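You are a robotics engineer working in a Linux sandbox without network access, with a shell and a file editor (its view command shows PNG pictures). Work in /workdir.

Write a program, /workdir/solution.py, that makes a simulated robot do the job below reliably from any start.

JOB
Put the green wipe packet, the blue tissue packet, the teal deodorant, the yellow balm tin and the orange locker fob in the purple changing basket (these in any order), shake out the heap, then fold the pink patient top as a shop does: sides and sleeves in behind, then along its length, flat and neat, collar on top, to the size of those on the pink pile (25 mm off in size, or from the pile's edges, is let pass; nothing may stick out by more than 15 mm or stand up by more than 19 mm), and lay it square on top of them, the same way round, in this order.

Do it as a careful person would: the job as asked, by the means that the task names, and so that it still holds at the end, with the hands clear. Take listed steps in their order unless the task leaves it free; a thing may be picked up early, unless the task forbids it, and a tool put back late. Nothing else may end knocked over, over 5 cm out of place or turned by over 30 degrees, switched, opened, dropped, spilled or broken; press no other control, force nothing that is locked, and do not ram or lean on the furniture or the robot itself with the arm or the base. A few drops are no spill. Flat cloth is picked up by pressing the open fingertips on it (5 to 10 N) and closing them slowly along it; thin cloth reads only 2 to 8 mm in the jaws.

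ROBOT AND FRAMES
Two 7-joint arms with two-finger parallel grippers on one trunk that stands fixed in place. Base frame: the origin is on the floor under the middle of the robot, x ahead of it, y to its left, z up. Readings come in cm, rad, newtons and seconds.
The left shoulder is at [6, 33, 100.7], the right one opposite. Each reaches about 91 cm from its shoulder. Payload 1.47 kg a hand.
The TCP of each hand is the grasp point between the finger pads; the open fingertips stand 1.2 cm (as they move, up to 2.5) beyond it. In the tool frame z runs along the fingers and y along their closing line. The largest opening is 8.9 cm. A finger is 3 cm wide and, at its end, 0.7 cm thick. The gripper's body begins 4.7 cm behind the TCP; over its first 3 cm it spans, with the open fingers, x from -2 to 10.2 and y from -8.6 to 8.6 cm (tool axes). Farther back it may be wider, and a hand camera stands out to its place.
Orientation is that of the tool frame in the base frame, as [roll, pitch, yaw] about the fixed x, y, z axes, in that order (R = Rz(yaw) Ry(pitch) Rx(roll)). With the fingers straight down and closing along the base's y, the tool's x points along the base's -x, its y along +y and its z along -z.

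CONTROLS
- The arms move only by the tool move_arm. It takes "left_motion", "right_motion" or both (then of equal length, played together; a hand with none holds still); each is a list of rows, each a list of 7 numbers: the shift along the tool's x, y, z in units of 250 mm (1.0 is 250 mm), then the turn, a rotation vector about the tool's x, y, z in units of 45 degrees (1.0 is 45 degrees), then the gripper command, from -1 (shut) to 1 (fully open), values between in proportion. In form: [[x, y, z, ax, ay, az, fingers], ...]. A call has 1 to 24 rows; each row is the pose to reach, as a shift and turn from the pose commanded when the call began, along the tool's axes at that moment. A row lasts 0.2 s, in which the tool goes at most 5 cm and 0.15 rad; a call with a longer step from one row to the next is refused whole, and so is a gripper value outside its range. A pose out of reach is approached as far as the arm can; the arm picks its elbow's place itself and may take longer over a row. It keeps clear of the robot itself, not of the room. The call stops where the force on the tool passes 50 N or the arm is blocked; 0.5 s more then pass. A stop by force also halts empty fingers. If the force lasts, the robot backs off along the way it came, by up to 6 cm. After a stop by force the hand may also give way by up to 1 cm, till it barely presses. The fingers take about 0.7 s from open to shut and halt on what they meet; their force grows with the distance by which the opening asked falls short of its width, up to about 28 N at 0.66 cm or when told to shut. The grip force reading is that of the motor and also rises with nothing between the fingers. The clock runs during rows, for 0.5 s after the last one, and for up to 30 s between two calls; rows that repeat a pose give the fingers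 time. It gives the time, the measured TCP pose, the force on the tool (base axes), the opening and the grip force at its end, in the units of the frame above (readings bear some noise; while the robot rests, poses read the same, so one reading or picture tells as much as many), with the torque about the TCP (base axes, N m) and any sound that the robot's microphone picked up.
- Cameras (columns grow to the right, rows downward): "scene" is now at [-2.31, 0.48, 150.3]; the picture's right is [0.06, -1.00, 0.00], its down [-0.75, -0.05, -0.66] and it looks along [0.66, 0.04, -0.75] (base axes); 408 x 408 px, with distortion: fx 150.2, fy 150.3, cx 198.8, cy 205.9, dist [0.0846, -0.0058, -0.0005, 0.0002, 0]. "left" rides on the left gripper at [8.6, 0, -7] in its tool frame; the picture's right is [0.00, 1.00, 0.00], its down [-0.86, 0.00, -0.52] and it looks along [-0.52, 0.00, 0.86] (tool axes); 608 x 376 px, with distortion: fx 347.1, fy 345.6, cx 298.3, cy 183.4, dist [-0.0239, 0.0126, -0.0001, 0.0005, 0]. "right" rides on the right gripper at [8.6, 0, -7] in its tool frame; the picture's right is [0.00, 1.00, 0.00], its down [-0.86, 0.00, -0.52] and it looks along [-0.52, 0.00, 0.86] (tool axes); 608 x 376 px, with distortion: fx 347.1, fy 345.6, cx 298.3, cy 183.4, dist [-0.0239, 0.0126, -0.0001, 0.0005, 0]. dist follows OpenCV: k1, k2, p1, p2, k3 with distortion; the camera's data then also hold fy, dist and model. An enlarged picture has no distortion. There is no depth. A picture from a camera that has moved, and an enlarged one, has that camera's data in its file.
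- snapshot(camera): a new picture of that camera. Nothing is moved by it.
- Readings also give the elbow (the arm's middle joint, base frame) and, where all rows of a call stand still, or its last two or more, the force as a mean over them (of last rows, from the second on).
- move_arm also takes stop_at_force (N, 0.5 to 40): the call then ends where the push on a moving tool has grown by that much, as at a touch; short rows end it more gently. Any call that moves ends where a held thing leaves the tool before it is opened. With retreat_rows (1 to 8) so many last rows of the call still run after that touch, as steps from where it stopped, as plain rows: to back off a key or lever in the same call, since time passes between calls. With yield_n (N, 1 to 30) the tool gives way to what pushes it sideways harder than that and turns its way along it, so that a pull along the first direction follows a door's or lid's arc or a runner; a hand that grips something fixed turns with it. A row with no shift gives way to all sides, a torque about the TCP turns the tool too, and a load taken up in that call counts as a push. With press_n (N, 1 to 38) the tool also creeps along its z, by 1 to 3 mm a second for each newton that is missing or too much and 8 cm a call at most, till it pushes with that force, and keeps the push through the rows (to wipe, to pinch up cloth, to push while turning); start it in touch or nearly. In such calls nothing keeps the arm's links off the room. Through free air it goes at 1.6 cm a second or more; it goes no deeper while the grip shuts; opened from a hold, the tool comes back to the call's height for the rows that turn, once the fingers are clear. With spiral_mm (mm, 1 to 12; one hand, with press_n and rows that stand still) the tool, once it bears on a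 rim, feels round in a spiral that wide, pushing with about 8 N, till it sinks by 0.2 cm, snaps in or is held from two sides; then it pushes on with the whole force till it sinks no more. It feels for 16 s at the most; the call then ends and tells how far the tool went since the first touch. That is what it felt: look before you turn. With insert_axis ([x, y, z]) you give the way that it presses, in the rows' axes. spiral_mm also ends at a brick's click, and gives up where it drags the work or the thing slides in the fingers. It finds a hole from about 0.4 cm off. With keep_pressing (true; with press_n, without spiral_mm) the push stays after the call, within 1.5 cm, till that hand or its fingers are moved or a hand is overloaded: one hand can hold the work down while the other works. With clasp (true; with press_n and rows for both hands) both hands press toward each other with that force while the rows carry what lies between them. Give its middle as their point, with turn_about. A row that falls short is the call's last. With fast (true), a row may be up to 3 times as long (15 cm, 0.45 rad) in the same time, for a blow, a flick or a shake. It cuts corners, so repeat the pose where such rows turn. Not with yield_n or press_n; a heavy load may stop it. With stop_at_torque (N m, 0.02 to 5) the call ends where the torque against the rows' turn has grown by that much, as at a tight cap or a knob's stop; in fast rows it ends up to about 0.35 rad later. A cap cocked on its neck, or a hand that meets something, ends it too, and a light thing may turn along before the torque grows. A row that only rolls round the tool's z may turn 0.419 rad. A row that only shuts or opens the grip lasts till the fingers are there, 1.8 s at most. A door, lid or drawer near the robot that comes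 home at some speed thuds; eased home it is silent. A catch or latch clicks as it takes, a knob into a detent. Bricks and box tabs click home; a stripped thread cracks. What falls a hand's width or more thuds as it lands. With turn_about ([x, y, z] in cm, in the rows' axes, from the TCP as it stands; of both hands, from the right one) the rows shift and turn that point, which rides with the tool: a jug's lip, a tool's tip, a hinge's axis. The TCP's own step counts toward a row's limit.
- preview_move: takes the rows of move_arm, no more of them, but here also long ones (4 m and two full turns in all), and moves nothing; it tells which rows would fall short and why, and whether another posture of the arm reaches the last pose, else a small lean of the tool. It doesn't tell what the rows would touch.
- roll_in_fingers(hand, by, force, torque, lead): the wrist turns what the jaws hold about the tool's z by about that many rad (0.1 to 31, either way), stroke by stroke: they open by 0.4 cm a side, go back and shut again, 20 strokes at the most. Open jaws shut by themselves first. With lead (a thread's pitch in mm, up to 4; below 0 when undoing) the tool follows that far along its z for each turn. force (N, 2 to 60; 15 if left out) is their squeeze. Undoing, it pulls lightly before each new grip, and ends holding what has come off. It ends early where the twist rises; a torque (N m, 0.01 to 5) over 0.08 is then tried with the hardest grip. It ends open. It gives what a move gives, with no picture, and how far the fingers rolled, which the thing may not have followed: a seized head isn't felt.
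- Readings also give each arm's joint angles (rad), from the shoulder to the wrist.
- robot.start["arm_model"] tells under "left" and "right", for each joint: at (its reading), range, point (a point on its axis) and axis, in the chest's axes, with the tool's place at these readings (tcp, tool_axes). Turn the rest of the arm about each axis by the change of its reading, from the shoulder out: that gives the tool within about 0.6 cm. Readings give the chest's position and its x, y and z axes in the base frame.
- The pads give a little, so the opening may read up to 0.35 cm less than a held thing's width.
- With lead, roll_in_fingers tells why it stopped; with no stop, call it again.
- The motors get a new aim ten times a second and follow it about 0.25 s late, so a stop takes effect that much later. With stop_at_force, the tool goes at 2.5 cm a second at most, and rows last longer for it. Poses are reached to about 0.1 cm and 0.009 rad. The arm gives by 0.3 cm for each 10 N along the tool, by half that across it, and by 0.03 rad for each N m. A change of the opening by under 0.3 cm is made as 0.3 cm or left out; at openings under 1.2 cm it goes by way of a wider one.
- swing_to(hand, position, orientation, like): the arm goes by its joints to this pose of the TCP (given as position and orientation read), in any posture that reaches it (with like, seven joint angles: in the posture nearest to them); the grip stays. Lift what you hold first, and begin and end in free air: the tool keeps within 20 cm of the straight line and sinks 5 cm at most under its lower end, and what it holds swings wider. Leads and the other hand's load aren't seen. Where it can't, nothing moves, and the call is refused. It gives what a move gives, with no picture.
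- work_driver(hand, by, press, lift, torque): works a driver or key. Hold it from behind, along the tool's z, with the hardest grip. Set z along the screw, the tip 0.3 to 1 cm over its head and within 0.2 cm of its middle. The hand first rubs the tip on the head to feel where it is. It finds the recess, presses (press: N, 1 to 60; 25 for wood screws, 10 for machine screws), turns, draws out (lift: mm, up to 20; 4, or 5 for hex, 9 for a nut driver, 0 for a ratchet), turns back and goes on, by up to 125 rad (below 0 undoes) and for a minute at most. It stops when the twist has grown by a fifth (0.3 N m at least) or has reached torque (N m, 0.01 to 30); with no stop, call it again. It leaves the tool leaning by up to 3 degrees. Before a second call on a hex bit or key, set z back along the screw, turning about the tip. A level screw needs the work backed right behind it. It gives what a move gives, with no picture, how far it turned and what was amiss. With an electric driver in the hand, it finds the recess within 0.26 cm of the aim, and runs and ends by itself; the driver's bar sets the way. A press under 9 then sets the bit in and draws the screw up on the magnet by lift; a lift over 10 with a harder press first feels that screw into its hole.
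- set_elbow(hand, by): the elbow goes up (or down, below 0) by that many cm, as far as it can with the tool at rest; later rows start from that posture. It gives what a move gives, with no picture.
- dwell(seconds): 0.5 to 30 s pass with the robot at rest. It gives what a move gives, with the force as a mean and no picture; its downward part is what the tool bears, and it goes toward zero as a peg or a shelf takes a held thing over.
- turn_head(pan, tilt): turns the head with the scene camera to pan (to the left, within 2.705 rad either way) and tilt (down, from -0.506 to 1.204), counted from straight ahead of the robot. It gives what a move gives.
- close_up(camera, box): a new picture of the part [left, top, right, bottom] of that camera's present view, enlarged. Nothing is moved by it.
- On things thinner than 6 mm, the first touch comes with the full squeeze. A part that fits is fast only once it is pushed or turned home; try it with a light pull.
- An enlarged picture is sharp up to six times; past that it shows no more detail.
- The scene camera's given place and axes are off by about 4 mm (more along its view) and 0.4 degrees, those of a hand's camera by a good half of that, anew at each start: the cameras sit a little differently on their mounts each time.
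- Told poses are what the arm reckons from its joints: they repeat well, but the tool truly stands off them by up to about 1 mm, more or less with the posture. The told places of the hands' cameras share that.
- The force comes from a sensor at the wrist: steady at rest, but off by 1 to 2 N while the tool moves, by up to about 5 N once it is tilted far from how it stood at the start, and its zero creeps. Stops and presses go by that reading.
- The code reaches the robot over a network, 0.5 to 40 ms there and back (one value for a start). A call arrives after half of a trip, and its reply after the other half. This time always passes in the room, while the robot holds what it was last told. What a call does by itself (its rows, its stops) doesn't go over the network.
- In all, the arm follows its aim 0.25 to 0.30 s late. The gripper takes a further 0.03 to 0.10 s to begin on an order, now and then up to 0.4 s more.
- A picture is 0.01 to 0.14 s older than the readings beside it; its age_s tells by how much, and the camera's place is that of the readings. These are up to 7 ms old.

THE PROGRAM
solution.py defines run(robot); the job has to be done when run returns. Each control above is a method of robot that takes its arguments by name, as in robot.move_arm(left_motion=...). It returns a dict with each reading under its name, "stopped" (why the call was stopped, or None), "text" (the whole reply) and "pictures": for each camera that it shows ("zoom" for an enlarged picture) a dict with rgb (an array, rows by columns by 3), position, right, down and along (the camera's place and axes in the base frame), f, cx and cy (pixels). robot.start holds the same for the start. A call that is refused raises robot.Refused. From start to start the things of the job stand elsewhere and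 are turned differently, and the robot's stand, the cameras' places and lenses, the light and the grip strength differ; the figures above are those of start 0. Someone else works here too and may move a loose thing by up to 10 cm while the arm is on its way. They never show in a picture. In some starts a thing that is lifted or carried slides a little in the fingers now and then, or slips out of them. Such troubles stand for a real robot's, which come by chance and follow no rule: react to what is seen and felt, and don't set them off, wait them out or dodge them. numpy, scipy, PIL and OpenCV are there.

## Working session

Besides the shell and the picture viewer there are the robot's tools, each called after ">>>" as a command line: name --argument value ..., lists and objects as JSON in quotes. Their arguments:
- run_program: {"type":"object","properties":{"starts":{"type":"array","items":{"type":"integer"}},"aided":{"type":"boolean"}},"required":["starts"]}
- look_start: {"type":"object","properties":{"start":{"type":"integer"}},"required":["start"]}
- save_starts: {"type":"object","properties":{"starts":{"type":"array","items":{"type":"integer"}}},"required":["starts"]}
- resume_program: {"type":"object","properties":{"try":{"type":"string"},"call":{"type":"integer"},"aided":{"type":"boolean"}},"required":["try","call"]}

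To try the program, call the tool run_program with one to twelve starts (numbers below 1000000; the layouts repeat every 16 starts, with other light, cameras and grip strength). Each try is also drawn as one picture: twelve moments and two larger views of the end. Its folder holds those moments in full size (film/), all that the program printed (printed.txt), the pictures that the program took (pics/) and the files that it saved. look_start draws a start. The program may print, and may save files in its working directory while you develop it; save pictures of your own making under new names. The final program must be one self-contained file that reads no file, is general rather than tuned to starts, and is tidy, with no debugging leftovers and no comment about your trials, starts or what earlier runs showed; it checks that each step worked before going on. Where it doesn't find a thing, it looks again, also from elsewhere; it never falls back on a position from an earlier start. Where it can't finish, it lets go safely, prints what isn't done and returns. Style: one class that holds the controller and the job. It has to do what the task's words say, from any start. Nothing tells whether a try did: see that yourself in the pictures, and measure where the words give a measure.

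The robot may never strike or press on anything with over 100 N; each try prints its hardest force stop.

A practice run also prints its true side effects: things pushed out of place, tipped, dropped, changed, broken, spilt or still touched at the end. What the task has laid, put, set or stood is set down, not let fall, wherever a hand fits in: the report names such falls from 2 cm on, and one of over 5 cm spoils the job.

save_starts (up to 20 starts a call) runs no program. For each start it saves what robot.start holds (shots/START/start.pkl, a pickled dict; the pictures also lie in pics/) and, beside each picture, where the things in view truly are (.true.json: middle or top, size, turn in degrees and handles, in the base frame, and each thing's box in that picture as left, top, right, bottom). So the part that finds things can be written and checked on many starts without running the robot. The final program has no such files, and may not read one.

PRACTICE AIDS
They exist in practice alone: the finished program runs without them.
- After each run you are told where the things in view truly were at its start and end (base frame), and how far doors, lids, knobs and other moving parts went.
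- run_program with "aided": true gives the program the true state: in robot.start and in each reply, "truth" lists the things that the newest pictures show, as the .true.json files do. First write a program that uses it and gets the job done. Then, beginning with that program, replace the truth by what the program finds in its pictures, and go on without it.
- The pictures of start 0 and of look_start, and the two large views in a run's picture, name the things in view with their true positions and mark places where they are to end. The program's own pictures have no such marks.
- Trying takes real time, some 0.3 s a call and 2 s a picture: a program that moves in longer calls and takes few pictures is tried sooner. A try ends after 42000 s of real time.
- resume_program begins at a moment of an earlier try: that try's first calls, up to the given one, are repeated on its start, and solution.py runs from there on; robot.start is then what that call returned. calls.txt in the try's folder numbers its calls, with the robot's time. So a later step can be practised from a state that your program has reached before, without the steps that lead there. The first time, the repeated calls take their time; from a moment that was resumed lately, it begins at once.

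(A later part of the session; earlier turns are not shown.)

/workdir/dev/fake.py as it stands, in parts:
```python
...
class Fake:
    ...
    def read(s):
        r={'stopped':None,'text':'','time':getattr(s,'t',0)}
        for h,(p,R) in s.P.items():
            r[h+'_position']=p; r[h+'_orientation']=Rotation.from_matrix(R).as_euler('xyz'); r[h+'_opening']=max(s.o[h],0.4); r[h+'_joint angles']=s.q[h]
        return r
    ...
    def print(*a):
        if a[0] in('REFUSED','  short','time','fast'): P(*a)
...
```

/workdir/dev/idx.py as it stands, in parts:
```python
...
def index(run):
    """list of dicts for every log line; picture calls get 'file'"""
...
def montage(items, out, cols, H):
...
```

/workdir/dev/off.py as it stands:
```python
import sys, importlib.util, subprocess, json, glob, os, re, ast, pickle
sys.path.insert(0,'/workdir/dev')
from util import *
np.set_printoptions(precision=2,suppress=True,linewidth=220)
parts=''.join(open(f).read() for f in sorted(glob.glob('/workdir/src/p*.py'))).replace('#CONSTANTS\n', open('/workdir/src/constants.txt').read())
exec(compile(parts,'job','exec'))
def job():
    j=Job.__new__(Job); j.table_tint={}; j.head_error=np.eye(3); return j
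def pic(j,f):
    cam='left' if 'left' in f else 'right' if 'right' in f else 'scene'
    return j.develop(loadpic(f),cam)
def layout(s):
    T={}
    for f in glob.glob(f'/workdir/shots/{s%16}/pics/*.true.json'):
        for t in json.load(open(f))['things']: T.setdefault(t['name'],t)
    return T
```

View /tmp/t.png

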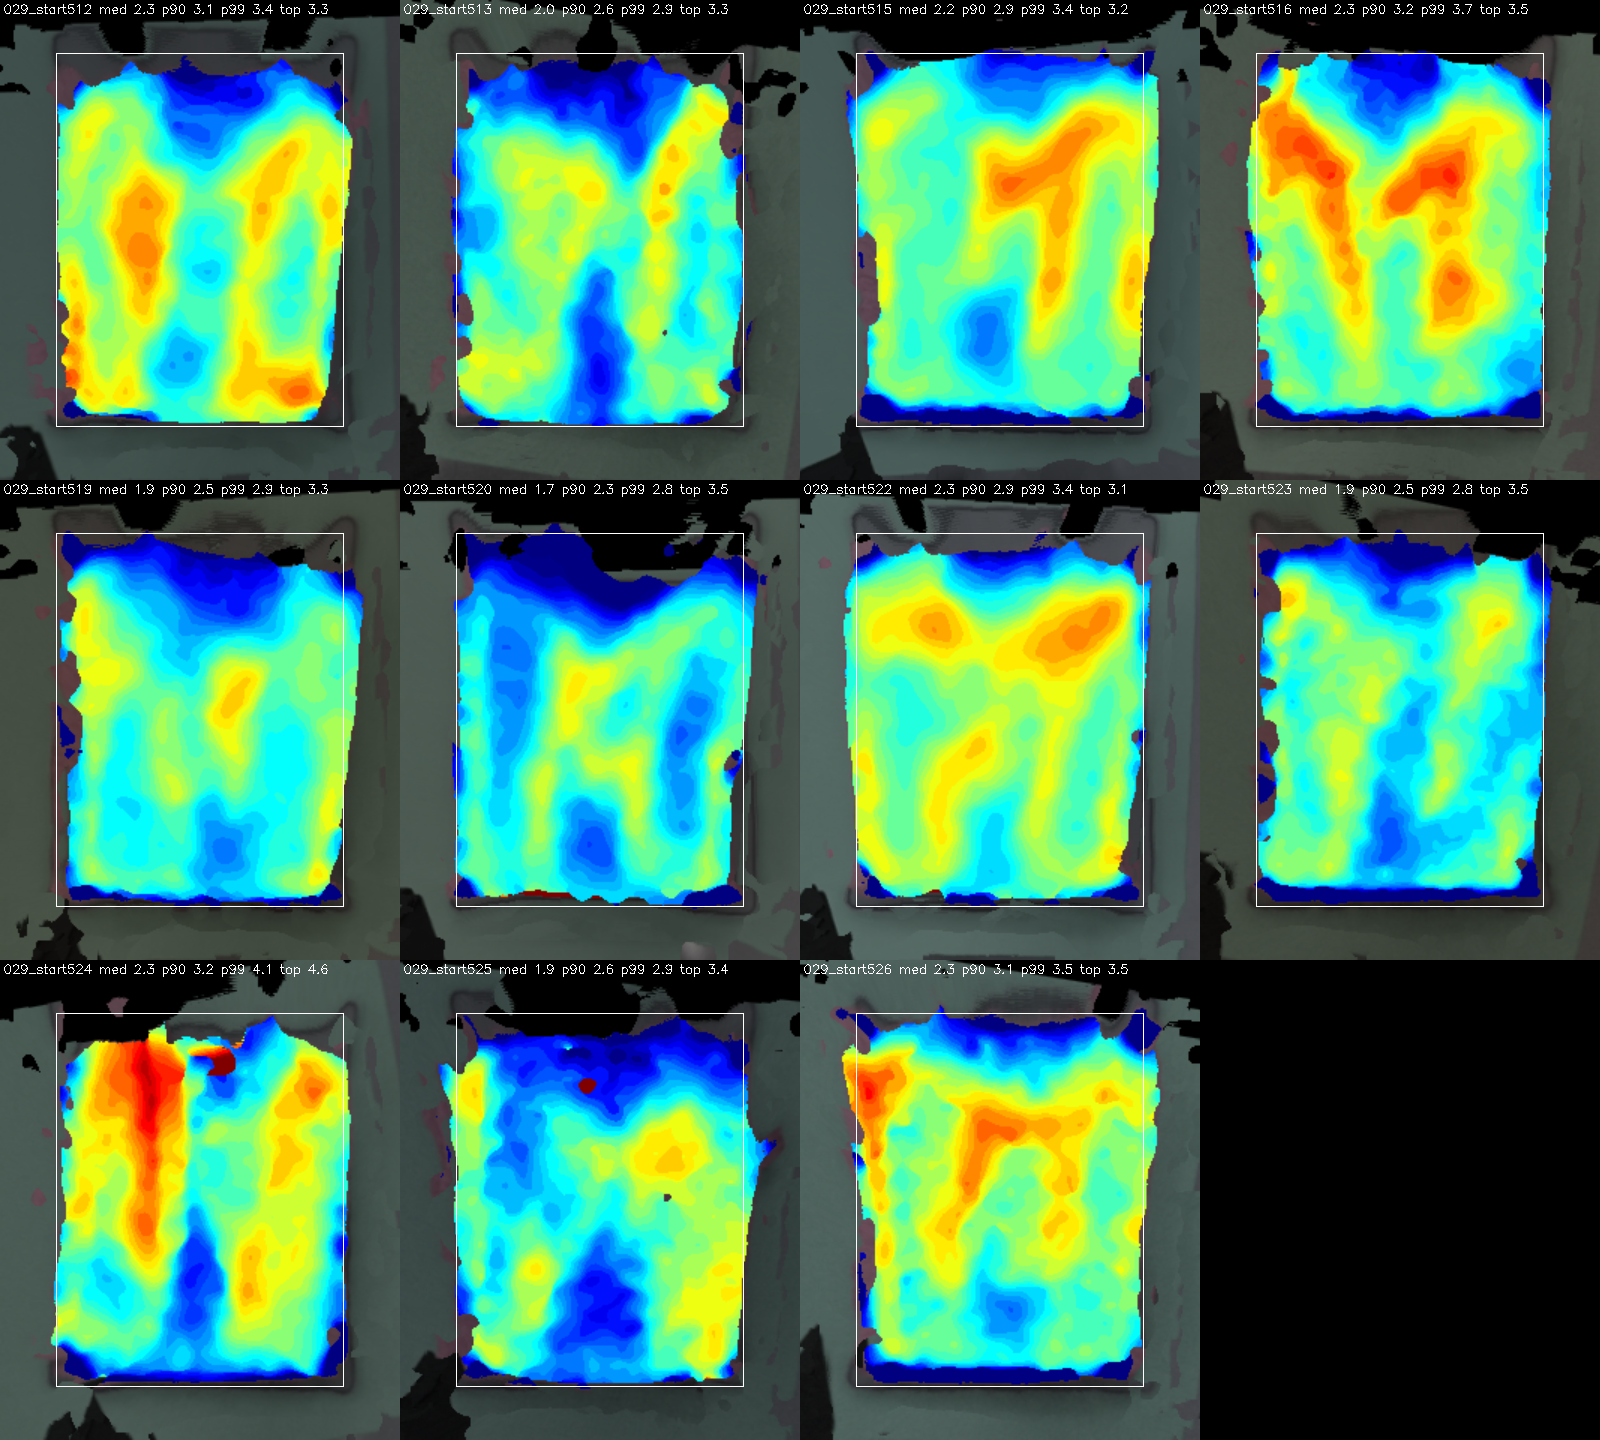

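```bash
cd /workdir/dev; for f in hd.py hd2.py hd3.py hd4.py hd5.py; do echo "--- $f"; cat $f; done; ls /tmp/holds.pkl; python3 hd5.py | cut -c1-200 | head -150
```

```text
--- hd.py
# collects all two-hand holds with truth into /tmp/holds.pkl
import sys; __name__='x'
exec(open('/workdir/dev/necks.py').read())
out=[]
for run in sorted(glob.glob('/workdir/runs/02[5679]_start*')):
    try: j,idx=jobfor(run)
    except Exception as e: print(run,e); continue
    L=R=T=F=None; stage=''
    for i,d in enumerate(idx):
        L=d.get('l',L); R=d.get('r',R); T=d.get('truth',T)
        if d['line'].startswith('== '): stage=d['line'].split()[1]
        if 'file' in d: F=d
        if d['line'].startswith('outline') and stage=='hold_up' and T:
            # fingertips: about 2.5 beyond the TCP along a tool leaning ~62 degrees
            tips={h:np.array(p)+2.5*j.tool(j.bearing(h,p),62)[:,2] for h,p in(('left',L),('right',R))}
            j.tip=lambda h:tips[h]; j.zoom=lambda p:pic(j,F['file']); P=print; print=lambda *a:None
            try: ys,dp=j.hanging('left','right')
            except RuntimeError: print=P; continue
            print=P
            nxt=[e['line'].split()[1] for e in idx[i:] if e['line'].startswith('== ')][:2]
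            out.append(dict(run=os.path.basename(run),n=F['n'],file=F['file'],ys=ys,depths=dp,tips=tips,P=dict(zip(('H1','H2','S1','S2','N'),map(np.array,T['own_corners']+[T['neck']]))),nxt=nxt))
pickle.dump(out,open('/tmp/holds.pkl','wb')); print(len(out))
--- hd2.py
import pickle, numpy as np, cv2
D=pickle.load(open('/tmp/holds.pkl','rb'))
def label(d,h):
    t=d['tips'][h]; dist={k:np.linalg.norm(t-p) for k,p in d['P'].items()}
    s=[k for k in('S1','S2') if dist[k]<6]; hh=[k for k in('H1','H2') if dist[k]<8]
    if s and dist['N']<14: return 'B'+s[0][1]
    if s: return s[0]
    if hh: return hh[0]
    if dist['N']<14: return 'N'
    return '?'
for d in D:
    d['l'],d['r']=label(d,'left'),label(d,'right'); d['span']=np.linalg.norm(d['tips']['left']-d['tips']['right']); d['mid']=(d['tips']['left']+d['tips']['right'])/2
    d['off']=d['ys']-d['mid'][1]
    a,b=sorted((d['l'],d['r'])); d['kind']=a[0]+b[0]+('d' if a[0]=='H' and b[0]=='S' and a[1]==b[1] else '')
if __name__=='__main__':
    import sys, collections
    print(collections.Counter(d['kind'] for d in D))
    kinds=sys.argv[1:]; ims=[]
    for d in sorted(D,key=lambda d:(d['kind'],d['depths'].max())):
        if d['kind'] not in kinds: continue
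        flip=d['l'][0]!='H' and d['r'][0]=='H'   # draw the hem hand on the left
        s=-1 if flip else 1; im=np.zeros((130,180,3),np.uint8); px=lambda o,z:(int(90-2*s*o),int(12+2*z))
        cv2.fillPoly(im,[np.array([px(o,z) for o,z in zip(d['off'],d['depths'])])],(90,70,110))
        for k,p in d['P'].items(): cv2.circle(im,px(p[1]-d['mid'][1],d['mid'][2]-p[2]),3,{'H':(255,100,0),'S':(0,255,0),'N':(0,0,255)}[k[0]],-1)
        steps=(d['depths'][:-8]-d['depths'][8:])*np.sign(d['off'][4:-4]); o=d['off'][steps.argmax()+4]
        cv2.line(im,px(o,0),px(o,steps.max()),(0,255,255) if steps.max()>=11 else (128,128,128),1)
        cv2.putText(im,f"{d['run'][-3:]}#{d['n']} {d['kind']} {d['span']:.0f} {d['depths'].max():.0f}",(2,10),0,0.38,(255,255,255),1); ims.append(im)
    while len(ims)%10: ims.append(ims[0]*0)
    cv2.imwrite('/tmp/m.png',np.vstack([np.hstack(ims[i:i+10]) for i in range(0,len(ims),10)]))
--- hd3.py
from hd2 import *
import itertools
for run,g in itertools.groupby(D,key=lambda d:d['run']):
    if run[:3] not in('027','029'): continue
    print(run[-3:],' '.join(f"[{d['l']},{d['r']} #{d['n']} {d['depths'].max():.0f}] {'>'.join(d['nxt'][:1]).replace('take_sleeve','T').replace('flip','F').replace('hang','G')}{'G' if d['nxt'][:2]==['take_sleeve','hang'] else ''}" for d in g))
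--- hd4.py
from hd2 import *
rows=[]
for d in D:
    if d['kind'] in('SS','HH') or d['span']<45: continue
    dp,off=d['depths'],d['off']; H=1 if d['l'][0]=='H' else -1 if d['r'][0]=='H' else (1 if d['r'][0] in'SNB' else -1)
    def step(w,near):
        inner=np.maximum(dp[:-w],dp[w:]); st=(dp[:-w]-dp[w:])*np.sign(off[w//2:-w//2])*(inner>dp.max()-near); i=st.argmax(); return st[i],np.sign(off[i+w//2])*H
    a=step(8,6); b=step(12,6)
    low=off[dp>dp.max()-2].mean()*H
    full=[dp[(s*off>d['span']/2-18)&(s*off<d['span']/2+3)].mean() for s in(H,-H)]
    rows.append((d['kind'],dp.max(),f"{d['run'][-3:]}#{d['n']} {d['kind']:4} sp {d['span']:.0f} max {dp.max():.0f} st4 {a[0]:.0f} {a[1]:+.0f} st6 {b[0]:.0f} {b[1]:+.0f} low {low:.0f} fullH {full[0]:.0f} fullN {full[1]:.0f}"))
rows.sort(); rows=[r[2] for r in rows]; n=(len(rows)+1)//2
for a,b in zip(rows[:n],rows[n:]+['']): print(a.ljust(85),b)
--- hd5.py
from hd2 import *
res={}
for d in D:
    if d['kind'] not in('HN','BH','?H','HSd') or d['span']<53: continue
    dp,off=d['depths'],d['off']; H=1 if d['l'][0]=='H' else -1
    st=(dp[:-8]-dp[8:])*np.sign(off[4:-4]); low=st*(np.maximum(dp[:-8],dp[8:])>dp.max()-6)
    if low.max()>13: continue
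    f={}
    f['step']=[st[s*off[4:-4]>0].max() for s in(H,-H)]
    for a,b in((0,18),(-1,20),(1,20),(2,22),(0,24),(-2,16),(-3,20)):
        r=[]
        for s in(H,-H):
            x=d['span']/2-s*off; m=(x>a)&(x<b); r.append(np.std(dp[m]-np.polyval(np.polyfit(x[m],dp[m],1),x[m])))
        f[f'line{a},{b}']=r
    for a,b in((-5,5),(-5,10),(0,10),(3,12)):
        f[f'full{a},{b}']=[dp[(d['span']/2-s*off>a)&(d['span']/2-s*off<b)].mean() for s in(H,-H)]
    for b in (16,20,24):
        r=[]
        for s in(H,-H):
            x=d['span']/2-s*off; m=(x>-6)&(x<b); r.append(np.max(dp[m]-np.maximum(x[m]+2,0)*np.interp(b,np.sort(x),dp[np.argsort(x)])/(b+2)))
        f[f'bulge{b}']=r
    for k,v in f.items(): res.setdefault(k,[]).append((v[1]>v[0],f"{d['run'][-3:]}#{d['n']}"))
for k,v in res.items(): print(k,sum(a for a,b in v),len(v),[b for a,b in v if not a])
print()
import itertools
F={}
for d in D:
    if d['kind'] not in('HN','BH','?H','HSd') or d['span']<53: continue
    dp,off=d['depths'],d['off']; H=1 if d['l'][0]=='H' else -1
    st=(dp[:-8]-dp[8:])*np.sign(off[4:-4]); low=st*(np.maximum(dp[:-8],dp[8:])>dp.max()-6)
    if low.max()>13: continue
    def feats(s):
        x=d['span']/2-s*off; f={'step':st[s*off[4:-4]>0].max()}
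        for a,b in((0,18),(-2,16),(0,16),(0,14),(-1,15)):
            m=(x>a)&(x<b); f[f'line{a},{b}']=np.std(dp[m]-np.polyval(np.polyfit(x[m],dp[m],1),x[m]))
        for p in (0,2,4): f[f'at{p}']=dp[abs(x-p)<2].mean()
        for b in(12,14,16,18): 
            m=(x>-6)&(x<b); f[f'bulge{b}']=np.max(dp[m]-np.maximum(x[m]+2,0)*dp[np.argmin(abs(x-b))]/(b+2))
        return f
    a,b=feats(H),feats(-H); F[f"{d['run'][-3:]}#{d['n']}"]={k:b[k]-a[k] for k in a}
for k in next(iter(F.values())): print(k,[(n,round(f[k],1)) for n,f in F.items() if f[k]<=0])
for w in (3,6,10):
  for k in ('line0,18','line0,16','line0,14'): print('step+',w,k,[n for n,f in F.items() if f['step']+w*f[k]<=0])
/tmp/holds.pkl
step 61 71 ['305#240', '406#165', '406#184', '414#164', '513#174', '516#219', '519#146', '519#163', '519#180', '519#198']
line0,18 63 71 ['301#127', '401#269', '409#229', '414#164', '415#130', '517#196', '517#232', '517#281']
line-1,20 60 71 ['301#127', '401#269', '407#179', '414#164', '415#130', '513#194', '517#196', '517#232', '517#281', '519#146', '519#233']
line1,20 59 71 ['301#127', '401#269', '407#179', '409#229', '414#164', '415#130', '513#194', '517#196', '517#232', '517#281', '519#146', '519#233']
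line2,22 55 71 ['301#127', '305#130', '305#149', '311#129', '401#269', '407#179', '408#129', '415#130', '513#135', '513#194', '516#165', '517#196', '517#232', '517#281', '519#146', '519#233']
line0,24 46 71 ['300#168', '301#127', '303#205', '305#130', '305#149', '305#186', '305#204', '311#129', '401#269', '406#219', '407#147', '407#179', '407#196', '408#129', '409#229', '414#164', '415#130
line-2,16 64 71 ['301#127', '305#240', '406#184', '414#164', '513#174', '517#232', '517#281']
line-3,20 62 71 ['301#127', '305#240', '401#269', '414#164', '513#174', '513#194', '517#232', '517#281', '519#146']
full-5,5 63 71 ['302#149', '302#186', '415#149', '513#174', '516#219', '516#236', '519#146', '519#163']
full-5,10 61 71 ['302#186', '406#165', '415#149', '513#194', '516#219', '516#236', '519#146', '519#163', '519#180', '519#198']
full0,10 58 71 ['302#186', '406#165', '408#129', '415#149', '513#174', '513#194', '516#219', '516#236', '519#146', '519#163', '519#180', '519#198', '519#215']
full3,12 57 71 ['301#127', '302#186', '406#165', '407#147', '408#129', '415#130', '513#194', '517#281', '519#130', '519#146', '519#163', '519#180', '519#198', '519#215']
bulge16 67 71 ['411#276', '513#174', '516#219', '516#236']
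bulge20 67 71 ['513#174', '513#194', '516#219', '519#146']
bulge24 63 71 ['513#174', '513#194', '516#165', '516#219', '517#196', '517#232', '519#146', '519#163']

step [('305#240', np.float64(0.0)), ('406#165', np.float64(-2.5)), ('406#184', np.float64(-2.0)), ('414#164', np.float64(-4.0)), ('513#174', np.float64(-9.5)), ('516#219', np.float64(-1.0)), ('519#146
line0,18 [('301#127', np.float64(-1.3)), ('401#269', np.float64(-1.4)), ('409#229', np.float64(-0.3)), ('414#164', np.float64(-3.5)), ('415#130', np.float64(-0.6)), ('517#196', np.float64(-0.3)), ('51
line-2,16 [('301#127', np.float64(-1.6)), ('305#240', np.float64(-0.0)), ('406#184', np.float64(-0.2)), ('414#164', np.float64(-7.4)), ('513#174', np.float64(-2.5)), ('517#232', np.float64(-0.3)), ('5
line0,16 [('301#127', np.float64(-1.1)), ('401#269', np.float64(-0.5)), ('406#184', np.float64(-0.1)), ('409#229', np.float64(-0.3)), ('414#164', np.float64(-3.9)), ('415#130', np.float64(-0.0)), ('51
line0,14 [('301#127', np.float64(-1.2)), ('406#184', np.float64(-0.3)), ('409#229', np.float64(-0.3)), ('414#164', np.float64(-4.4)), ('517#232', np.float64(-1.3)), ('517#281', np.float64(-1.5))]
line-1,15 [('301#127', np.float64(-1.6)), ('406#184', np.float64(-0.3)), ('414#164', np.float64(-6.8)), ('513#174', np.float64(-1.2)), ('517#232', np.float64(-0.8)), ('517#281', np.float64(-1.6))]
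at0 [('302#149', np.float64(-5.3)), ('302#186', np.float64(-3.6)), ('411#276', np.float64(-1.6)), ('415#149', np.float64(-2.0)), ('513#174', np.float64(-3.2)), ('516#219', np.float64(-2.6)), ('516#236
at2 [('302#149', np.float64(-1.0)), ('302#186', np.float64(-2.6)), ('415#149', np.float64(-1.0)), ('513#174', np.float64(-6.8)), ('513#194', np.float64(-0.1)), ('516#219', np.float64(-1.4)), ('516#236
at4 [('406#165', np.float64(-1.4)), ('415#149', np.float64(-0.6)), ('513#174', np.float64(-3.6)), ('513#194', np.float64(-0.4)), ('516#219', np.float64(-0.9)), ('516#236', np.float64(-2.4)), ('519#146
bulge12 [('406#202', np.float64(-0.2)), ('411#276', np.float64(-2.4)), ('415#149', np.float64(-1.4)), ('513#174', np.float64(-9.3)), ('516#165', np.float64(-0.1)), ('516#219', np.float64(-3.1)), ('516
bulge14 [('411#276', np.float64(-2.0)), ('513#174', np.float64(-9.6)), ('516#219', np.float64(-3.1)), ('516#236', np.float64(-2.6))]
bulge16 [('411#276', np.float64(-0.5)), ('513#174', np.float64(-9.5)), ('516#219', np.float64(-2.1)), ('516#236', np.float64(-1.4))]
bulge18 [('513#174', np.float64(-9.4)), ('516#219', np.float64(-1.2)), ('516#236', np.float64(-0.6)), ('519#146', np.float64(-1.3))]
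step+ 3 line0,18 ['406#184', '414#164', '513#174', '517#196', '517#232', '519#180']
step+ 3 line0,16 ['406#165', '406#184', '414#164', '513#174', '517#232', '519#180']
step+ 3 line0,14 ['406#165', '406#184', '414#164', '513#174', '517#232', '519#180']
step+ 6 line0,18 ['301#127', '406#184', '414#164', '517#196', '517#232', '517#281']
step+ 6 line0,16 ['301#127', '406#184', '414#164', '513#174', '517#232', '517#281', '519#180']
step+ 6 line0,14 ['301#127', '406#165', '406#184', '414#164', '513#174', '517#232', '517#281', '519#180']
step+ 10 line0,18 ['301#127', '401#269', '406#184', '414#164', '517#196', '517#232', '517#281']
step+ 10 line0,16 ['301#127', '406#184', '414#164', '517#232', '517#281']
step+ 10 line0,14 ['301#127', '406#184', '414#164', '513#174', '517#232', '517#281', '519#180']
```

```bash
cd /workdir/dev; python3 hd3.py | cut -c1-330; python3 hd2.py; python3 hd4.py | cut -c1-175 | head -70; cat dry.py; cat fake.py | head -80
```

```text
400 [S2,S1 #125 24] T [?,S1 #140 42] T [H1,S1 #159 42] T [S2,S1 #176 44] F [H1,H2 #189 53] lay_out
401 [H2,N #134 38] T [H2,S2 #155 44] T [S1,S2 #173 46] F [H2,H1 #186 56] lay_out [?,H2 #251 44] T [N,H2 #269 42] T
402 [S2,H2 #131 40] T [S2,S1 #148 46] F [H1,H2 #161 56] lay_out
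406 [?,H2 #132 41] T [?,S1 #147 47] T [?,H2 #165 36] TG [B2,H2 #184 30] TG [S2,H2 #202 33] TG [N,H2 #219 32] T [S2,H2 #237 42] T
407 [N,H1 #131 31] T [B1,H1 #147 38] T [S2,H1 #162 60] T [?,H1 #179 40] G [?,H1 #196 41] T [S1,H1 #217 42] T [S1,S2 #233 46] F
408 [?,H2 #129 34] T [?,H2 #146 32] T [?,S1 #162 44] F [H1,H2 #176 60] lay_out [S1,H1 #242 41] T [S1,S2 #259 48] F
409 [S2,H2 #130 32] T [S2,S1 #148 44] F [H1,H2 #162 62] lay_out [N,H1 #229 36] T [B1,H1 #249 30] T
410 [S2,S1 #144 45] F [H1,H2 #157 62] lay_out [S2,H2 #200 41] T [S2,S1 #218 46] F [H1,H2 #231 54] lay_out
411 [S2,S1 #127 21] TG [S2,S1 #143 22] TG [?,S1 #160 34] T [H1,S1 #179 41] T [S2,S1 #196 44] F [H1,H2 #210 60] lay_out [N,H1 #276 26] T [S2,H1 #289 43] TG
414 [N,H1 #131 30] TG [N,H1 #149 30] T [?,H1 #164 52] TG [B1,? #214 33] T [S2,? #231 43] T
415 [N,H1 #130 30] T [S1,H1 #149 30] TG [S1,H1 #169 38] T [S1,S2 #186 44] F [H2,H1 #200 53] lay_out
512 [S2,H2 #127 29] T [S2,S1 #143 46] F [H1,H2 #156 56] lay_out
513 [H2,? #135 36] T [H2,B2 #156 35] T [H2,N #174 44] T [H1,N #194 36] G [H1,N #210 34] T [H1,S1 #229 40] T [S2,S1 #247 49] F [H1,? #260 58] lay_out
515 [S2,H2 #149 44] T [S2,S1 #166 46] F [H1,H2 #180 60] lay_out
516 [N,H1 #165 29] TG [N,H1 #183 30] TG [N,? #202 30] TG [N,H1 #219 30] TG [N,H1 #236 30] T [S2,H1 #251 53] TG [S2,H2 #271 41] T [S2,S1 #287 46] F [H1,H2 #300 58] lay_out
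517 [H1,S1 #126 46] T [H1,N #144 36] T [H1,B1 #162 22] T [H1,N #178 16] G [H1,N #196 32] T [H1,B1 #215 22] T [H1,N #232 19] T [H1,S2 #245 59] G [H2,N #281 32] T [H2,S2 #297 44] T [S1,S2 #315 47] F [H2,H1 #327 55] lay_out [N,? #414 38] T [S1,? #427 53] T [S1,? #445 48] T [N,? #467 42] 
519 [N,H1 #130 30] TG [N,H1 #146 26] TG [B1,H1 #163 26] TG [B1,H1 #180 28] TG [B1,H1 #198 30] TG [B1,H1 #215 28] TG [N,H1 #233 33] T [S1,H1 #255 28] T [N,H1 #272 26] T [S1,H1 #292 26] G [S1,H1 #311 40] T [S1,S2 #328 45] F [H2,H1 #341 58] lay_out
520 [S2,H2 #126 40] T [S2,S1 #143 42] F [H1,S1 #184 30] T [S2,S1 #202 44] F [H1,H2 #215 58] lay_out
522 [S2,H2 #135 40] T [S2,S1 #153 45] F [H1,H2 #166 58] lay_out
523 [H1,S1 #127 40] T [S2,S1 #143 44] F [H1,H2 #157 60] lay_out
524 [S2,H2 #127 28] T [S2,S1 #143 46] F [H1,H2 #156 56] lay_out
525 [S2,H2 #139 32] T [S2,S1 #156 43] F [H1,H2 #169 54] lay_out
526 [H2,S2 #142 39] T [S1,S2 #157 46] F [H2,H1 #170 54] lay_out
Counter({'HN': 49, 'SS': 39, 'HSd': 34, 'HH': 26, '?H': 15, 'BH': 11, '?S': 8, 'HS': 4, '?N': 3, '?B': 1})
414#214 ?B   sp 57 max 33 st4 7 +1 st6 12 +1 low 11 fullH 18 fullN 14                 407#131 HN   sp 66 max 31 st4 4 +1 st6 6 +1 low -11 fullH 13 fullN 18
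408#146 ?H   sp 59 max 32 st4 22 +1 st6 24 +1 low 1 fullH 18 fullN 21                 406#219 HN   sp 63 max 32 st4 6 +1 st6 8 +1 low 8 fullH 15 fullN 18
408#129 ?H   sp 60 max 34 st4 6 +1 st6 10 +1 low 10 fullH 17 fullN 14                 517#281 HN   sp 61 max 32 st4 9 +1 st6 14 +1 low -6 fullH 21 fullN 22
513#135 ?H   sp 69 max 36 st4 7 +1 st6 10 +1 low 3 fullH 14 fullN 18                  305#130 HN   sp 64 max 32 st4 6 +1 st6 10 +1 low 2 fullH 17 fullN 23
406#165 ?H   sp 65 max 36 st4 10 +1 st6 12 +1 low 7 fullH 12 fullN 8                  305#168 HN   sp 68 max 32 st4 6 +1 st6 9 +1 low 11 fullH 13 fullN 23
300#129 ?H   sp 69 max 38 st4 6 +1 st6 8 +1 low 7 fullH 13 fullN 21                   305#186 HN   sp 66 max 32 st4 6 +1 st6 10 +1 low 12 fullH 14 fullN 23
300#203 ?H   sp 67 max 38 st4 8 +1 st6 8 +1 low -1 fullH 10 fullN 19                  305#204 HN   sp 66 max 32 st4 6 +1 st6 10 +1 low 6 fullH 13 fullN 23
300#220 ?H   sp 67 max 38 st4 8 +1 st6 8 +1 low -1 fullH 12 fullN 19                  517#196 HN   sp 66 max 32 st4 10 +1 st6 14 +1 low -2 fullH 12 fullN 16
300#237 ?H   sp 67 max 38 st4 10 +1 st6 10 +1 low -0 fullH 11 fullN 20                303#132 HN   sp 67 max 33 st4 4 +1 st6 6 +1 low -5 fullH 14 fullN 21
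300#186 ?H   sp 69 max 38 st4 6 +1 st6 7 +1 low -3 fullH 10 fullN 20                  519#233 HN   sp 66 max 33 st4 8 +1 st6 12 +1 low 14 fullH 15 fullN 21
407#179 ?H   sp 63 max 40 st4 8 +1 st6 12 +1 low 13 fullH 20 fullN 24                 302#231 HN   sp 65 max 34 st4 17 -1 st6 27 -1 low 20 fullH 23 fullN 22
406#132 ?H   sp 69 max 41 st4 18 +1 st6 20 +1 low 5 fullH 9 fullN 21                  513#210 HN   sp 58 max 34 st4 8 +1 st6 10 +1 low 9 fullH 16 fullN 16
407#196 ?H   sp 67 max 41 st4 7 +1 st6 10 +1 low 12 fullH 20 fullN 23                 409#229 HN   sp 69 max 36 st4 6 +1 st6 9 +1 low 1 fullH 13 fullN 20
401#251 ?H   sp 69 max 44 st4 10 +1 st6 14 +1 low 0 fullH 15 fullN 22                 517#144 HN   sp 66 max 36 st4 11 +1 st6 14 +1 low -6 fullH 9 fullN 19
414#164 ?H   sp 53 max 52 st4 6 -1 st6 9 -1 low -15 fullH 32 fullN 48                 301#127 HN   sp 64 max 36 st4 7 +1 st6 10 +1 low 15 fullH 22 fullN 21
516#202 ?N   sp 69 max 30 st4 4 -1 st6 8 -1 low -3 fullH 11 fullN 16                  513#194 HN   sp 68 max 36 st4 8 +1 st6 11 +1 low 2 fullH 18 fullN 15
517#414 ?N   sp 63 max 38 st4 6 +1 st6 10 +1 low -11 fullH 18 fullN 21                300#149 HN   sp 71 max 37 st4 6 +1 st6 9 +1 low 9 fullH 12 fullN 21
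517#467 ?N   sp 74 max 42 st4 10 +1 st6 14 +1 low 18 fullH 20 fullN 18                302#186 HN   sp 66 max 38 st4 6 +1 st6 10 +1 low 14 fullH 21 fullN 17
411#160 ?S   sp 59 max 34 st4 6 -1 st6 10 -1 low 3 fullH 21 fullN 5                   401#134 HN   sp 69 max 38 st4 10 +1 st6 12 +1 low 13 fullH 15 fullN 21
307#129 ?S   sp 64 max 40 st4 22 +1 st6 23 +1 low 12 fullH 22 fullN 16                302#149 HN   sp 68 max 40 st4 10 +1 st6 14 +1 low 16 fullH 22 fullN 20
400#140 ?S   sp 58 max 42 st4 8 -1 st6 12 -1 low 1 fullH 33 fullN 8                   302#168 HN   sp 68 max 40 st4 9 +1 st6 12 +1 low 16 fullH 22 fullN 22
414#231 ?S   sp 60 max 43 st4 10 +1 st6 14 +1 low -6 fullH 10 fullN 27                300#168 HN   sp 69 max 40 st4 10 +1 st6 14 +1 low 13 fullH 15 fullN 28
408#162 ?S   sp 59 max 44 st4 44 +1 st6 44 +1 low 3 fullH 39 fullN 17                 401#269 HN   sp 62 max 42 st4 12 +1 st6 20 +1 low 17 fullH 26 fullN 29
406#147 ?S   sp 56 max 47 st4 42 -1 st6 41 -1 low -8 fullH 24 fullN 26                513#174 HN   sp 61 max 44 st4 7 -1 st6 10 -1 low -17 fullH 34 fullN 36
517#445 ?S   sp 65 max 48 st4 19 +1 st6 20 +1 low 5 fullH 16 fullN 28                 411#289 HS   sp 51 max 43 st4 26 +1 st6 32 +1 low 7 fullH 26 fullN 25
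517#427 ?S   sp 54 max 53 st4 12 +1 st6 14 +1 low 1 fullH 34 fullN 38                 516#251 HS   sp 53 max 53 st4 16 +1 st6 19 +1 low -1 fullH 31 fullN 40
517#162 BH   sp 62 max 22 st4 18 -1 st6 18 -1 low -16 fullH 7 fullN 19                517#245 HS   sp 51 max 59 st4 16 +1 st6 20 +1 low 6 fullH 37 fullN 38
517#215 BH   sp 65 max 22 st4 19 -1 st6 19 -1 low -11 fullH 10 fullN 15               407#162 HS   sp 53 max 60 st4 14 +1 st6 16 +1 low -5 fullH 32 fullN 48
519#163 BH   sp 59 max 26 st4 6 +1 st6 8 +1 low 11 fullH 13 fullN 10                  519#292 HSd  sp 69 max 26 st4 21 -1 st6 21 -1 low 8 fullH 9 fullN 16
519#180 BH   sp 59 max 28 st4 6 +1 st6 8 +1 low 10 fullH 13 fullN 10                  519#255 HSd  sp 71 max 28 st4 6 -1 st6 6 +1 low 8 fullH 9 fullN 14
519#215 BH   sp 63 max 28 st4 8 -1 st6 11 -1 low 7 fullH 10 fullN 10                  524#127 HSd  sp 65 max 28 st4 24 +1 st6 26 +1 low 9 fullH 15 fullN 9
409#249 BH   sp 68 max 30 st4 4 +1 st6 6 +1 low 8 fullH 11 fullN 13                   512#127 HSd  sp 65 max 29 st4 22 +1 st6 27 +1 low 10 fullH 16 fullN 10
406#184 BH   sp 68 max 30 st4 4 +1 st6 6 +1 low 4 fullH 12 fullN 13                   415#149 HSd  sp 65 max 30 st4 9 -1 st6 10 -1 low 10 fullH 14 fullN 12
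519#198 BH   sp 66 max 30 st4 5 -1 st6 8 -1 low 6 fullH 11 fullN 8                    520#184 HSd  sp 65 max 30 st4 27 +1 st6 30 +1 low 10 fullH 21 fullN 13
305#240 BH   sp 66 max 32 st4 5 +1 st6 8 +1 low 8 fullH 11 fullN 16                   409#130 HSd  sp 66 max 32 st4 18 +1 st6 21 +1 low 12 fullH 20 fullN 11
513#156 BH   sp 71 max 35 st4 5 +1 st6 7 +1 low 1 fullH 11 fullN 11                   525#139 HSd  sp 62 max 32 st4 28 +1 st6 32 +1 low 14 fullH 22 fullN 12
407#147 BH   sp 60 max 38 st4 8 +1 st6 10 +1 low 9 fullH 17 fullN 17                  406#202 HSd  sp 66 max 33 st4 5 +1 st6 6 +1 low 1 fullH 14 fullN 16
517#178 HN   sp 63 max 16 st4 15 -1 st6 16 -1 low -17 fullH 8 fullN 13                304#130 HSd  sp 68 max 38 st4 25 +1 st6 28 +1 low 12 fullH 13 fullN 16
517#232 HN   sp 63 max 19 st4 10 +1 st6 14 +1 low 17 fullH 10 fullN 11                415#169 HSd  sp 72 max 38 st4 22 +1 st6 24 +1 low 10 fullH 9 fullN 13
411#276 HN   sp 60 max 26 st4 7 -1 st6 10 -1 low -12 fullH 6 fullN 15                 308#140 HSd  sp 67 max 38 st4 14 +1 st6 16 +1 low 8 fullH 12 fullN 19
519#272 HN   sp 63 max 26 st4 5 -1 st6 7 -1 low 2 fullH 9 fullN 14                    309#130 HSd  sp 69 max 39 st4 23 +1 st6 25 +1 low 12 fullH 12 fullN 15
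519#146 HN   sp 59 max 26 st4 6 +1 st6 10 +1 low 13 fullH 14 fullN 11                 526#142 HSd  sp 65 max 39 st4 14 +1 st6 18 +1 low 2 fullH 7 fullN 17
516#165 HN   sp 66 max 29 st4 4 -1 st6 8 -1 low -9 fullH 11 fullN 14                  402#131 HSd  sp 72 max 40 st4 22 +1 st6 24 +1 low 12 fullH 11 fullN 13
311#129 HN   sp 65 max 30 st4 4 +1 st6 7 +1 low -1 fullH 12 fullN 16                  519#311 HSd  sp 70 max 40 st4 20 +1 st6 23 +1 low 11 fullH 11 fullN 13
311#148 HN   sp 69 max 30 st4 4 +1 st6 6 +1 low -1 fullH 11 fullN 17                  513#229 HSd  sp 69 max 40 st4 14 +1 st6 16 +1 low -0 fullH 13 fullN 21
311#220 HN   sp 66 max 30 st4 5 +1 st6 7 +1 low 3 fullH 14 fullN 18                   520#126 HSd  sp 63 max 40 st4 24 +1 st6 27 +1 low 9 fullH 16 fullN 21
516#183 HN   sp 69 max 30 st4 6 -1 st6 8 -1 low -12 fullH 11 fullN 16                 522#135 HSd  sp 70 max 40 st4 22 +1 st6 24 +1 low 11 fullH 10 fullN 17
303#224 HN   sp 68 max 30 st4 4 +1 st6 7 +1 low 1 fullH 12 fullN 19                   523#127 HSd  sp 66 max 40 st4 24 +1 st6 26 +1 low 9 fullH 13 fullN 19
311#184 HN   sp 67 max 30 st4 5 +1 st6 8 +1 low -6 fullH 12 fullN 18                  408#242 HSd  sp 70 max 41 st4 22 +1 st6 24 +1 low 8 fullH 7 fullN 16
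516#219 HN   sp 63 max 30 st4 4 +1 st6 10 -1 low -9 fullH 15 fullN 15                 410#200 HSd  sp 69 max 41 st4 22 +1 st6 24 +1 low 12 fullH 13 fullN 18
519#130 HN   sp 62 max 30 st4 6 +1 st6 8 +1 low 8 fullH 11 fullN 11                   411#179 HSd  sp 66 max 41 st4 24 +1 st6 28 +1 low 10 fullH 14 fullN 10
303#151 HN   sp 68 max 30 st4 4 +1 st6 7 +1 low -3 fullH 11 fullN 20                  516#271 HSd  sp 72 max 41 st4 16 +1 st6 18 +1 low 6 fullH 10 fullN 23
303#169 HN   sp 66 max 30 st4 5 +1 st6 8 +1 low 0 fullH 12 fullN 19                   301#145 HSd  sp 68 max 42 st4 26 +1 st6 28 +1 low 11 fullH 18 fullN 21
303#187 HN   sp 66 max 30 st4 5 +1 st6 8 +1 low -0 fullH 12 fullN 19                  406#237 HSd  sp 66 max 42 st4 22 +1 st6 24 +1 low 10 fullH 12 fullN 20
303#205 HN   sp 66 max 30 st4 5 +1 st6 8 +1 low 1 fullH 13 fullN 20                   407#217 HSd  sp 72 max 42 st4 19 +1 st6 21 +1 low 9 fullH 13 fullN 17
311#166 HN   sp 66 max 30 st4 4 +1 st6 8 +1 low -1 fullH 13 fullN 18                  308#160 HSd  sp 73 max 42 st4 18 +1 st6 20 +1 low 6 fullH 9 fullN 21
311#202 HN   sp 66 max 30 st4 4 +1 st6 8 +1 low -1 fullH 14 fullN 19                  400#159 HSd  sp 69 max 42 st4 22 +1 st6 24 +1 low 9 fullH 10 fullN 13
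414#131 HN   sp 66 max 30 st4 4 +1 st6 7 +1 low -8 fullH 10 fullN 16                  306#140 HSd  sp 70 max 43 st4 22 +1 st6 24 +1 low 10 fullH 10 fullN 21
414#149 HN   sp 66 max 30 st4 4 -1 st6 10 -1 low -4 fullH 11 fullN 16                 401#155 HSd  sp 71 max 44 st4 18 +1 st6 20 +1 low 3 fullH 12 fullN 22
415#130 HN   sp 61 max 30 st4 6 +1 st6 10 +1 low 15 fullH 20 fullN 18                 515#149 HSd  sp 68 max 44 st4 23 +1 st6 26 +1 low 8 fullH 10 fullN 22
516#236 HN   sp 63 max 30 st4 4 -1 st6 11 -1 low -11 fullH 16 fullN 16                517#297 HSd  sp 64 max 44 st4 21 +1 st6 23 +1 low 11 fullH 20 fullN 21
305#149 HN   sp 66 max 31 st4 7 +1 st6 10 +1 low 7 fullH 13 fullN 23                  517#126 HSd  sp 64 max 46 st4 20 +1 st6 22 +1 low 7 fullH 16 fullN 26
class Dry(Job):
    """perception faked"""
    face = True; taut = 60
    def zoom(s, p): np.reshape(p, (-1, 3)); return None
    def look_at_cloth(s, hand, spot, height=102):
        way = np.radians(s.bearing(hand, spot))
        s.go(s.at(hand, (spot[0] - 5 * np.cos(way), spot[1] - 5 * np.sin(way), height), WIDE, least=27))
        return None, s.spread((spot[0] - 22, spot[0] + 22), (spot[1] - 30, spot[1] + 30), None, 0.2)
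    def cloth(s, picture, grid):
        x, y, z = np.moveaxis(grid, 2, 0)
        if np.ptp(z) > 1: return z > z.max() - np.interp(y - s.middle()[1], *s.profile, left=0, right=0) if s.both else z > z.max() - 66
        import inspect; who = [f.function for f in inspect.stack(0)[1:6]]; e = s.tray_edge(60); c = max(s.tray_edge(56), s.tray_edge(76)) + 7
        boxes = dict(flip=((68, 90), (s.tray_edge(70) + 4.5, s.tray_edge(70) + 49.5)), take_sleeve=((68, 90), (e + 10, e + 38)), hand_over=((68, 90), (e + 8, e + 25)), take_heap=((70, 90), (2, 22)),
                     lay_out=((52, 110), (e - 4, e + 44)), take_side=((50.5, 110), (e - 4, e + 44)), turn_over=((50, 90), (e - 10, e + 50)),
                     fold_sides=((51.5, 81), (e, c + 36.3)), find_crease=((s.strip, s.strip + 26.8), (e, c + 36.3)))
        (a, b), (c, d) = boxes[[w for w in who if w in boxes][0]]
        return (x > a) & (x < b) & (y > c) & (y < d)
    def hanging(s, *hands):
        s.both = len(hands) == 2; return Job.hanging(s, *hands)
    def find_neck(s, spots, guess, heading): return np.array(guess, float) + (1, 0), np.radians(heading), 0.1
    def neckline(s, *a): 
        f = s.face; s.face = True; return 0.9 if f else 0.2
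    hang_l = 62; homes = 0
    def collar_is_home(s): s.homes += 1; return s.homes > 2
    def lies_square(s): s.look_down('right', s.pile[0], 120); return True
    def force(s, hand): return np.array([0, -SIDE[hand] * max(s.span() - s.taut, 0) * 1.2, 0])
    def opening(s, hand): return 0.4
    def holds(s, hand): return s.jaws[hand] == 0
    def script(s, mirror, strip=55.5):
        s.strip = strip; m = lambda y, d: (np.array(y)[::mirror] * mirror, np.array(d)[::mirror])
        N = m([-34, -5, 15, 17, 19, 34], [0, 38, 39, 36, 16, 0]); C = m([-31, -7, 31], [0, 30, 0]); D = m([-24, -8, 4, 10, 22], [25, 50, 62, 50, 40])
        S = m([-32, -23, -22, 22, 23, 32], [0, 10, 45, 45, 10, 0]); H = m([-22, 22], [58, 58])
        Y = m([-34, -8, 3, 10, 32, 33], [0, 33, 26, 33, 22, 0])
        holds = iter([(N, 69), (S, 62), (H, 39)] if s.face and mirror > 0 else [(C, 62), (Y, 66), (N, 69), (S, 62), (H, 39)])
        base = s.hold_up
        def hold_up(span):
            s.profile, s.taut = next(holds); return base(span)
        s.hold_up = hold_up
        lay = s.lay_out
        def lay_out(l): lay(s.hang_l); s.taut = 58
        s.lay_out = lay_out; s.fold_top(); s.take_from_pile(); s.hang('right'); s.clear_hands()
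# dry run of the cloth stages against a robot that only keeps poses; checks row limits and reach
exec(open('/workdir/dev/off.py').read()); exec(open('/workdir/dev/dry.py').read())
from kin import Arm
class Fake:
    class Refused(Exception): pass
    def __init__(s):
        s.P={'left':(np.array([42,58,108.]),Job.tool(35,20)),'right':(np.array([42,-52,108.]),Job.tool(-28,20))}; s.o={'left':8.9,'right':8.9}; s.t=0; s.by={}
        s.arm={h:Arm(h) for h in s.P}; s.q={h:s.arm[h].ik(*s.P[h],[0,-.3,0,2.2,0,.8,0],500)[0] for h in s.P}; s.start=s.read()
    def read(s):
        r={'stopped':None,'text':'','time':getattr(s,'t',0)}
        for h,(p,R) in s.P.items():
            r[h+'_position']=p; r[h+'_orientation']=Rotation.from_matrix(R).as_euler('xyz'); r[h+'_opening']=max(s.o[h],0.4); r[h+'_joint angles']=s.q[h]
        return r
    def swing_to(s,hand,position,orientation,like):
        s.P[hand]=np.array(position),Rotation.from_euler('xyz',orientation).as_matrix(); s.q[hand]=s.arm[hand].ik(*s.P[hand],like,500)[0]; return s.read()
    def set_elbow(s,hand,by): return s.read()
    def snapshot(s,camera): return None
    def move_arm(s,fast=False,**kw):
        import inspect; who=[f.function for f in inspect.stack(0)[1:7] if f.function not in('play','go')][:2]
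        for h in s.P:
            rows=kw.get(h+'_motion')
            if rows is None: continue
            assert len(rows)<=24; p0,R0=s.P[h]; worst=0
            for row in rows:
                p=p0+R0@np.array(row[:3])*25; R=R0@Rotation.from_rotvec(np.array(row[3:6])*np.pi/4).as_matrix(); k=3 if fast else 1
                a,b=np.linalg.norm(p-s.P[h][0]),Rotation.from_matrix(s.P[h][1].T@R).magnitude()
                if a>5*k or b>0.15*k: print('REFUSED',who,h,a,b)
                s.P[h]=(p,R); s.o[h]=(row[6]+1)/2*8.9
                s.q[h],e=s.arm[h].ik(p,R,s.q[h],60)
                if e>worst: worst,wp,wq=e,p,s.q[h]
            if worst>0.3: print('  short',who,h,round(worst,1),wp,wq)
            n=len(rows)
        if fast and who[0]!='shake': print('fast',who,n)
        s.t+=n*0.2+0.5; s.by[who[0]]=round(s.by.get(who[0],0)+n*0.2+0.5,1); return s.read()
if __name__=='__main__':
    import builtins; P=builtins.print
    def print(*a):
        if a[0] in('REFUSED','  short','time','fast'): P(*a)
    PILES=[(74.3,-31.5,-2),(72.3,-19,9),(70,-24.8,2),(71.3,-23.3,-3),(72.2,-25.5,6),(75.2,-28.5,-4),(71.8,-30,6),(74.5,-29.6,-3),(72.1,-31,0),(72,-30.5,-3),(74.2,-21.6,1),(75.1,-23.7,11),(73.8,-28.8,-10),(74.4,-29.4,6),(74.6,-18.5,9),(73,-23.7,4)]
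    for n,pile in enumerate(PILES):
        if len(sys.argv)>1 and str(n) not in sys.argv[1:]: continue
        face=n%2==0; mirror=1 if n%4<2 else -1
        P(n,pile,face); r=Fake(); j=Dry(r); j.snapshot=lambda c:None; j.pile=(np.array(pile[:2]),np.radians(pile[2])); j.basket=(np.array([65,j.tray_edge(65)+66]),0); j.face=face; j.script(mirror); P('time',round(r.t))Traceback (most recent call last):
  File "/workdir/dev/hd2.py", line 29, in <module>
    cv2.imwrite('/tmp/m.png',np.vstack([np.hstack(ims[i:i+10]) for i in range(0,len(ims),10)]))
                             ~~~~~~~~~^^^^^^^^^^^^^^^^^^^^^^^^^^^^^^^^^^^^^^^^^^^^^^^^^^^^^^^^
    return _nx.concatenate(arrs, 0, dtype=dtype, casting=casting)
           ~~~~~~~~~~~~~~~^^^^^^^^^^^^^^^^^^^^^^^^^^^^^^^^^^^^^^^
ValueError: need at least one array to concatenate
```

```bash
cd /workdir/dev; cat > tv.py <<'E'
import sys; ARGS=sys.argv[1:]; __name__='x'
exec(open('/workdir/dev/necks.py').read())
items=[]
for RUN in sorted(glob.glob(f'/workdir/runs/{ARGS[0]}*')):
    idx=index(RUN)
    for i,d in enumerate(idx):
        if d['line'].startswith('== turn_over'):
            k=[m for m in range(i+1,len(idx)) if idx[m]['line'].startswith('== ')]; k=k[0] if k else len(idx)
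            pre=[e for e in idx[:i] if 'file' in e][-1]; fs=[e for e in idx[i:k] if 'file' in e]
            print(RUN[-3:], 'before', pre['truth']['own_corners'])
            for e in idx[i:k]:
                if e['line'].startswith(('pinch','neck')): print('    ',e['line'][:150])
                if 'truth' in e and 'file' in e: print('    T',e['n'],e['truth']['own_corners'],e['truth']['corners'])
            print('    ',[e['line'] for e in idx[i:k] if e['line'].startswith('stretch')][-1:])
            items+= [(pre['file'],RUN[-3:]+' before'),(fs[-1]['file'],RUN[-3:]+' after')]
montage(items,'/tmp/m.png',6,300)
E
python3 tv.py 029 | cut -c1-260
```

```text
517 before [[73.6, -28.1, 112.9], [72.1, -21.9, 89.8], [68.7, 19.2, 78.5], [74.1, 22.1, 105.9]]
    T 355 [[58.4, -21.5, 78.7], [79.9, -14.9, 78.4], [82.1, 23.3, 74.1], [69.2, 26.4, 75.6]] [[83.3, 31.2, 75.3], [49.9, 39.8, 75.0], [47.1, -23.4, 75.6], [90.8, -12.3, 74.2]]
     neck (array([60.1, 38.9]), np.float64(1.53588974175501), np.float64(0.13238750315080852)) front 0.6772259
     pinch {'left': ([72.9, 33.6, 74.0], 0.44), 'right': ([72.5, -20.7, 78.3], 0.12)}
     pinch {'right': ([72.5, -18.7, 78.3], 0.32)}
    T 372 [[70.8, -18.0, 104.2], [72.9, -15.8, 118.5], [75.3, 33.5, 104.6], [66.5, 30.1, 78.7]] [[75.4, 47.0, 103.7], [71.3, 48.4, 120.0], [71.8, -22.6, 123.6], [72.3, -22.2, 122.6]]
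     ['stretch 63.5 1.8']
519 before [[73.8, -33.8, 114.6], [70.5, -33.3, 89.2], [70.1, 18.9, 77.4], [75.0, 19.3, 105.3]]
    T 370 [[55.6, -26.9, 79.0], [80.8, -26.1, 78.5], [79.2, 23.4, 74.1], [67.8, 24.4, 76.1]] [[50.0, 38.8, 74.9], [46.4, -27.9, 73.2], [81.8, -26.0, 79.4], [86.1, 29.0, 74.5]]
     neck (array([60.4, 38.4]), np.float64(1.5009831567151235), np.float64(0.12727109544355764)) front 0.83095425
     pinch {'left': ([73.0, 32.6, 74.0], 0.37), 'right': ([72.5, -22.6, 78.3], 0.52)}
    T 379 [[71.4, -21.1, 86.3], [74.1, -23.2, 116.6], [74.0, 30.0, 104.3], [70.7, 30.5, 78.2]] [[72.9, 46.4, 104.6], [71.8, 46.2, 120.1], [70.9, -23.6, 124.6], [75.2, -23.2, 117.4]]
     ['stretch 60.1 2.2']
526 before [[75.3, -21.3, 113.8], [70.6, -21.3, 89.5], [70.0, 29.6, 78.0], [74.0, 31.8, 106.1]]
    T 200 [[56.2, -12.2, 81.1], [81.2, -11.5, 78.5], [80.9, 36.7, 74.1], [67.7, 38.4, 74.7]] [[48.8, 50.5, 75.6], [47.7, -15.1, 74.2], [82.2, -11.4, 79.4], [86.8, 40.9, 74.9]]
     neck (array([59.7, 51.3]), np.float64(1.5009831567151235), np.float64(0.18725547958680672)) front 0.5866512
     pinch {'left': ([72.3, 45.5, 74.0], 0.48), 'right': ([72.5, -10.6, 78.3], 0.48)}
    T 210 [[71.1, -7.0, 87.6], [73.8, -9.5, 117.0], [74.4, 44.2, 104.1], [69.0, 43.2, 78.3]] [[72.0, 60.0, 119.7], [72.0, 60.0, 119.7], [71.5, -10.4, 124.0], [74.7, -9.3, 118.0]]
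     ['stretch 62.7 2.6']
```

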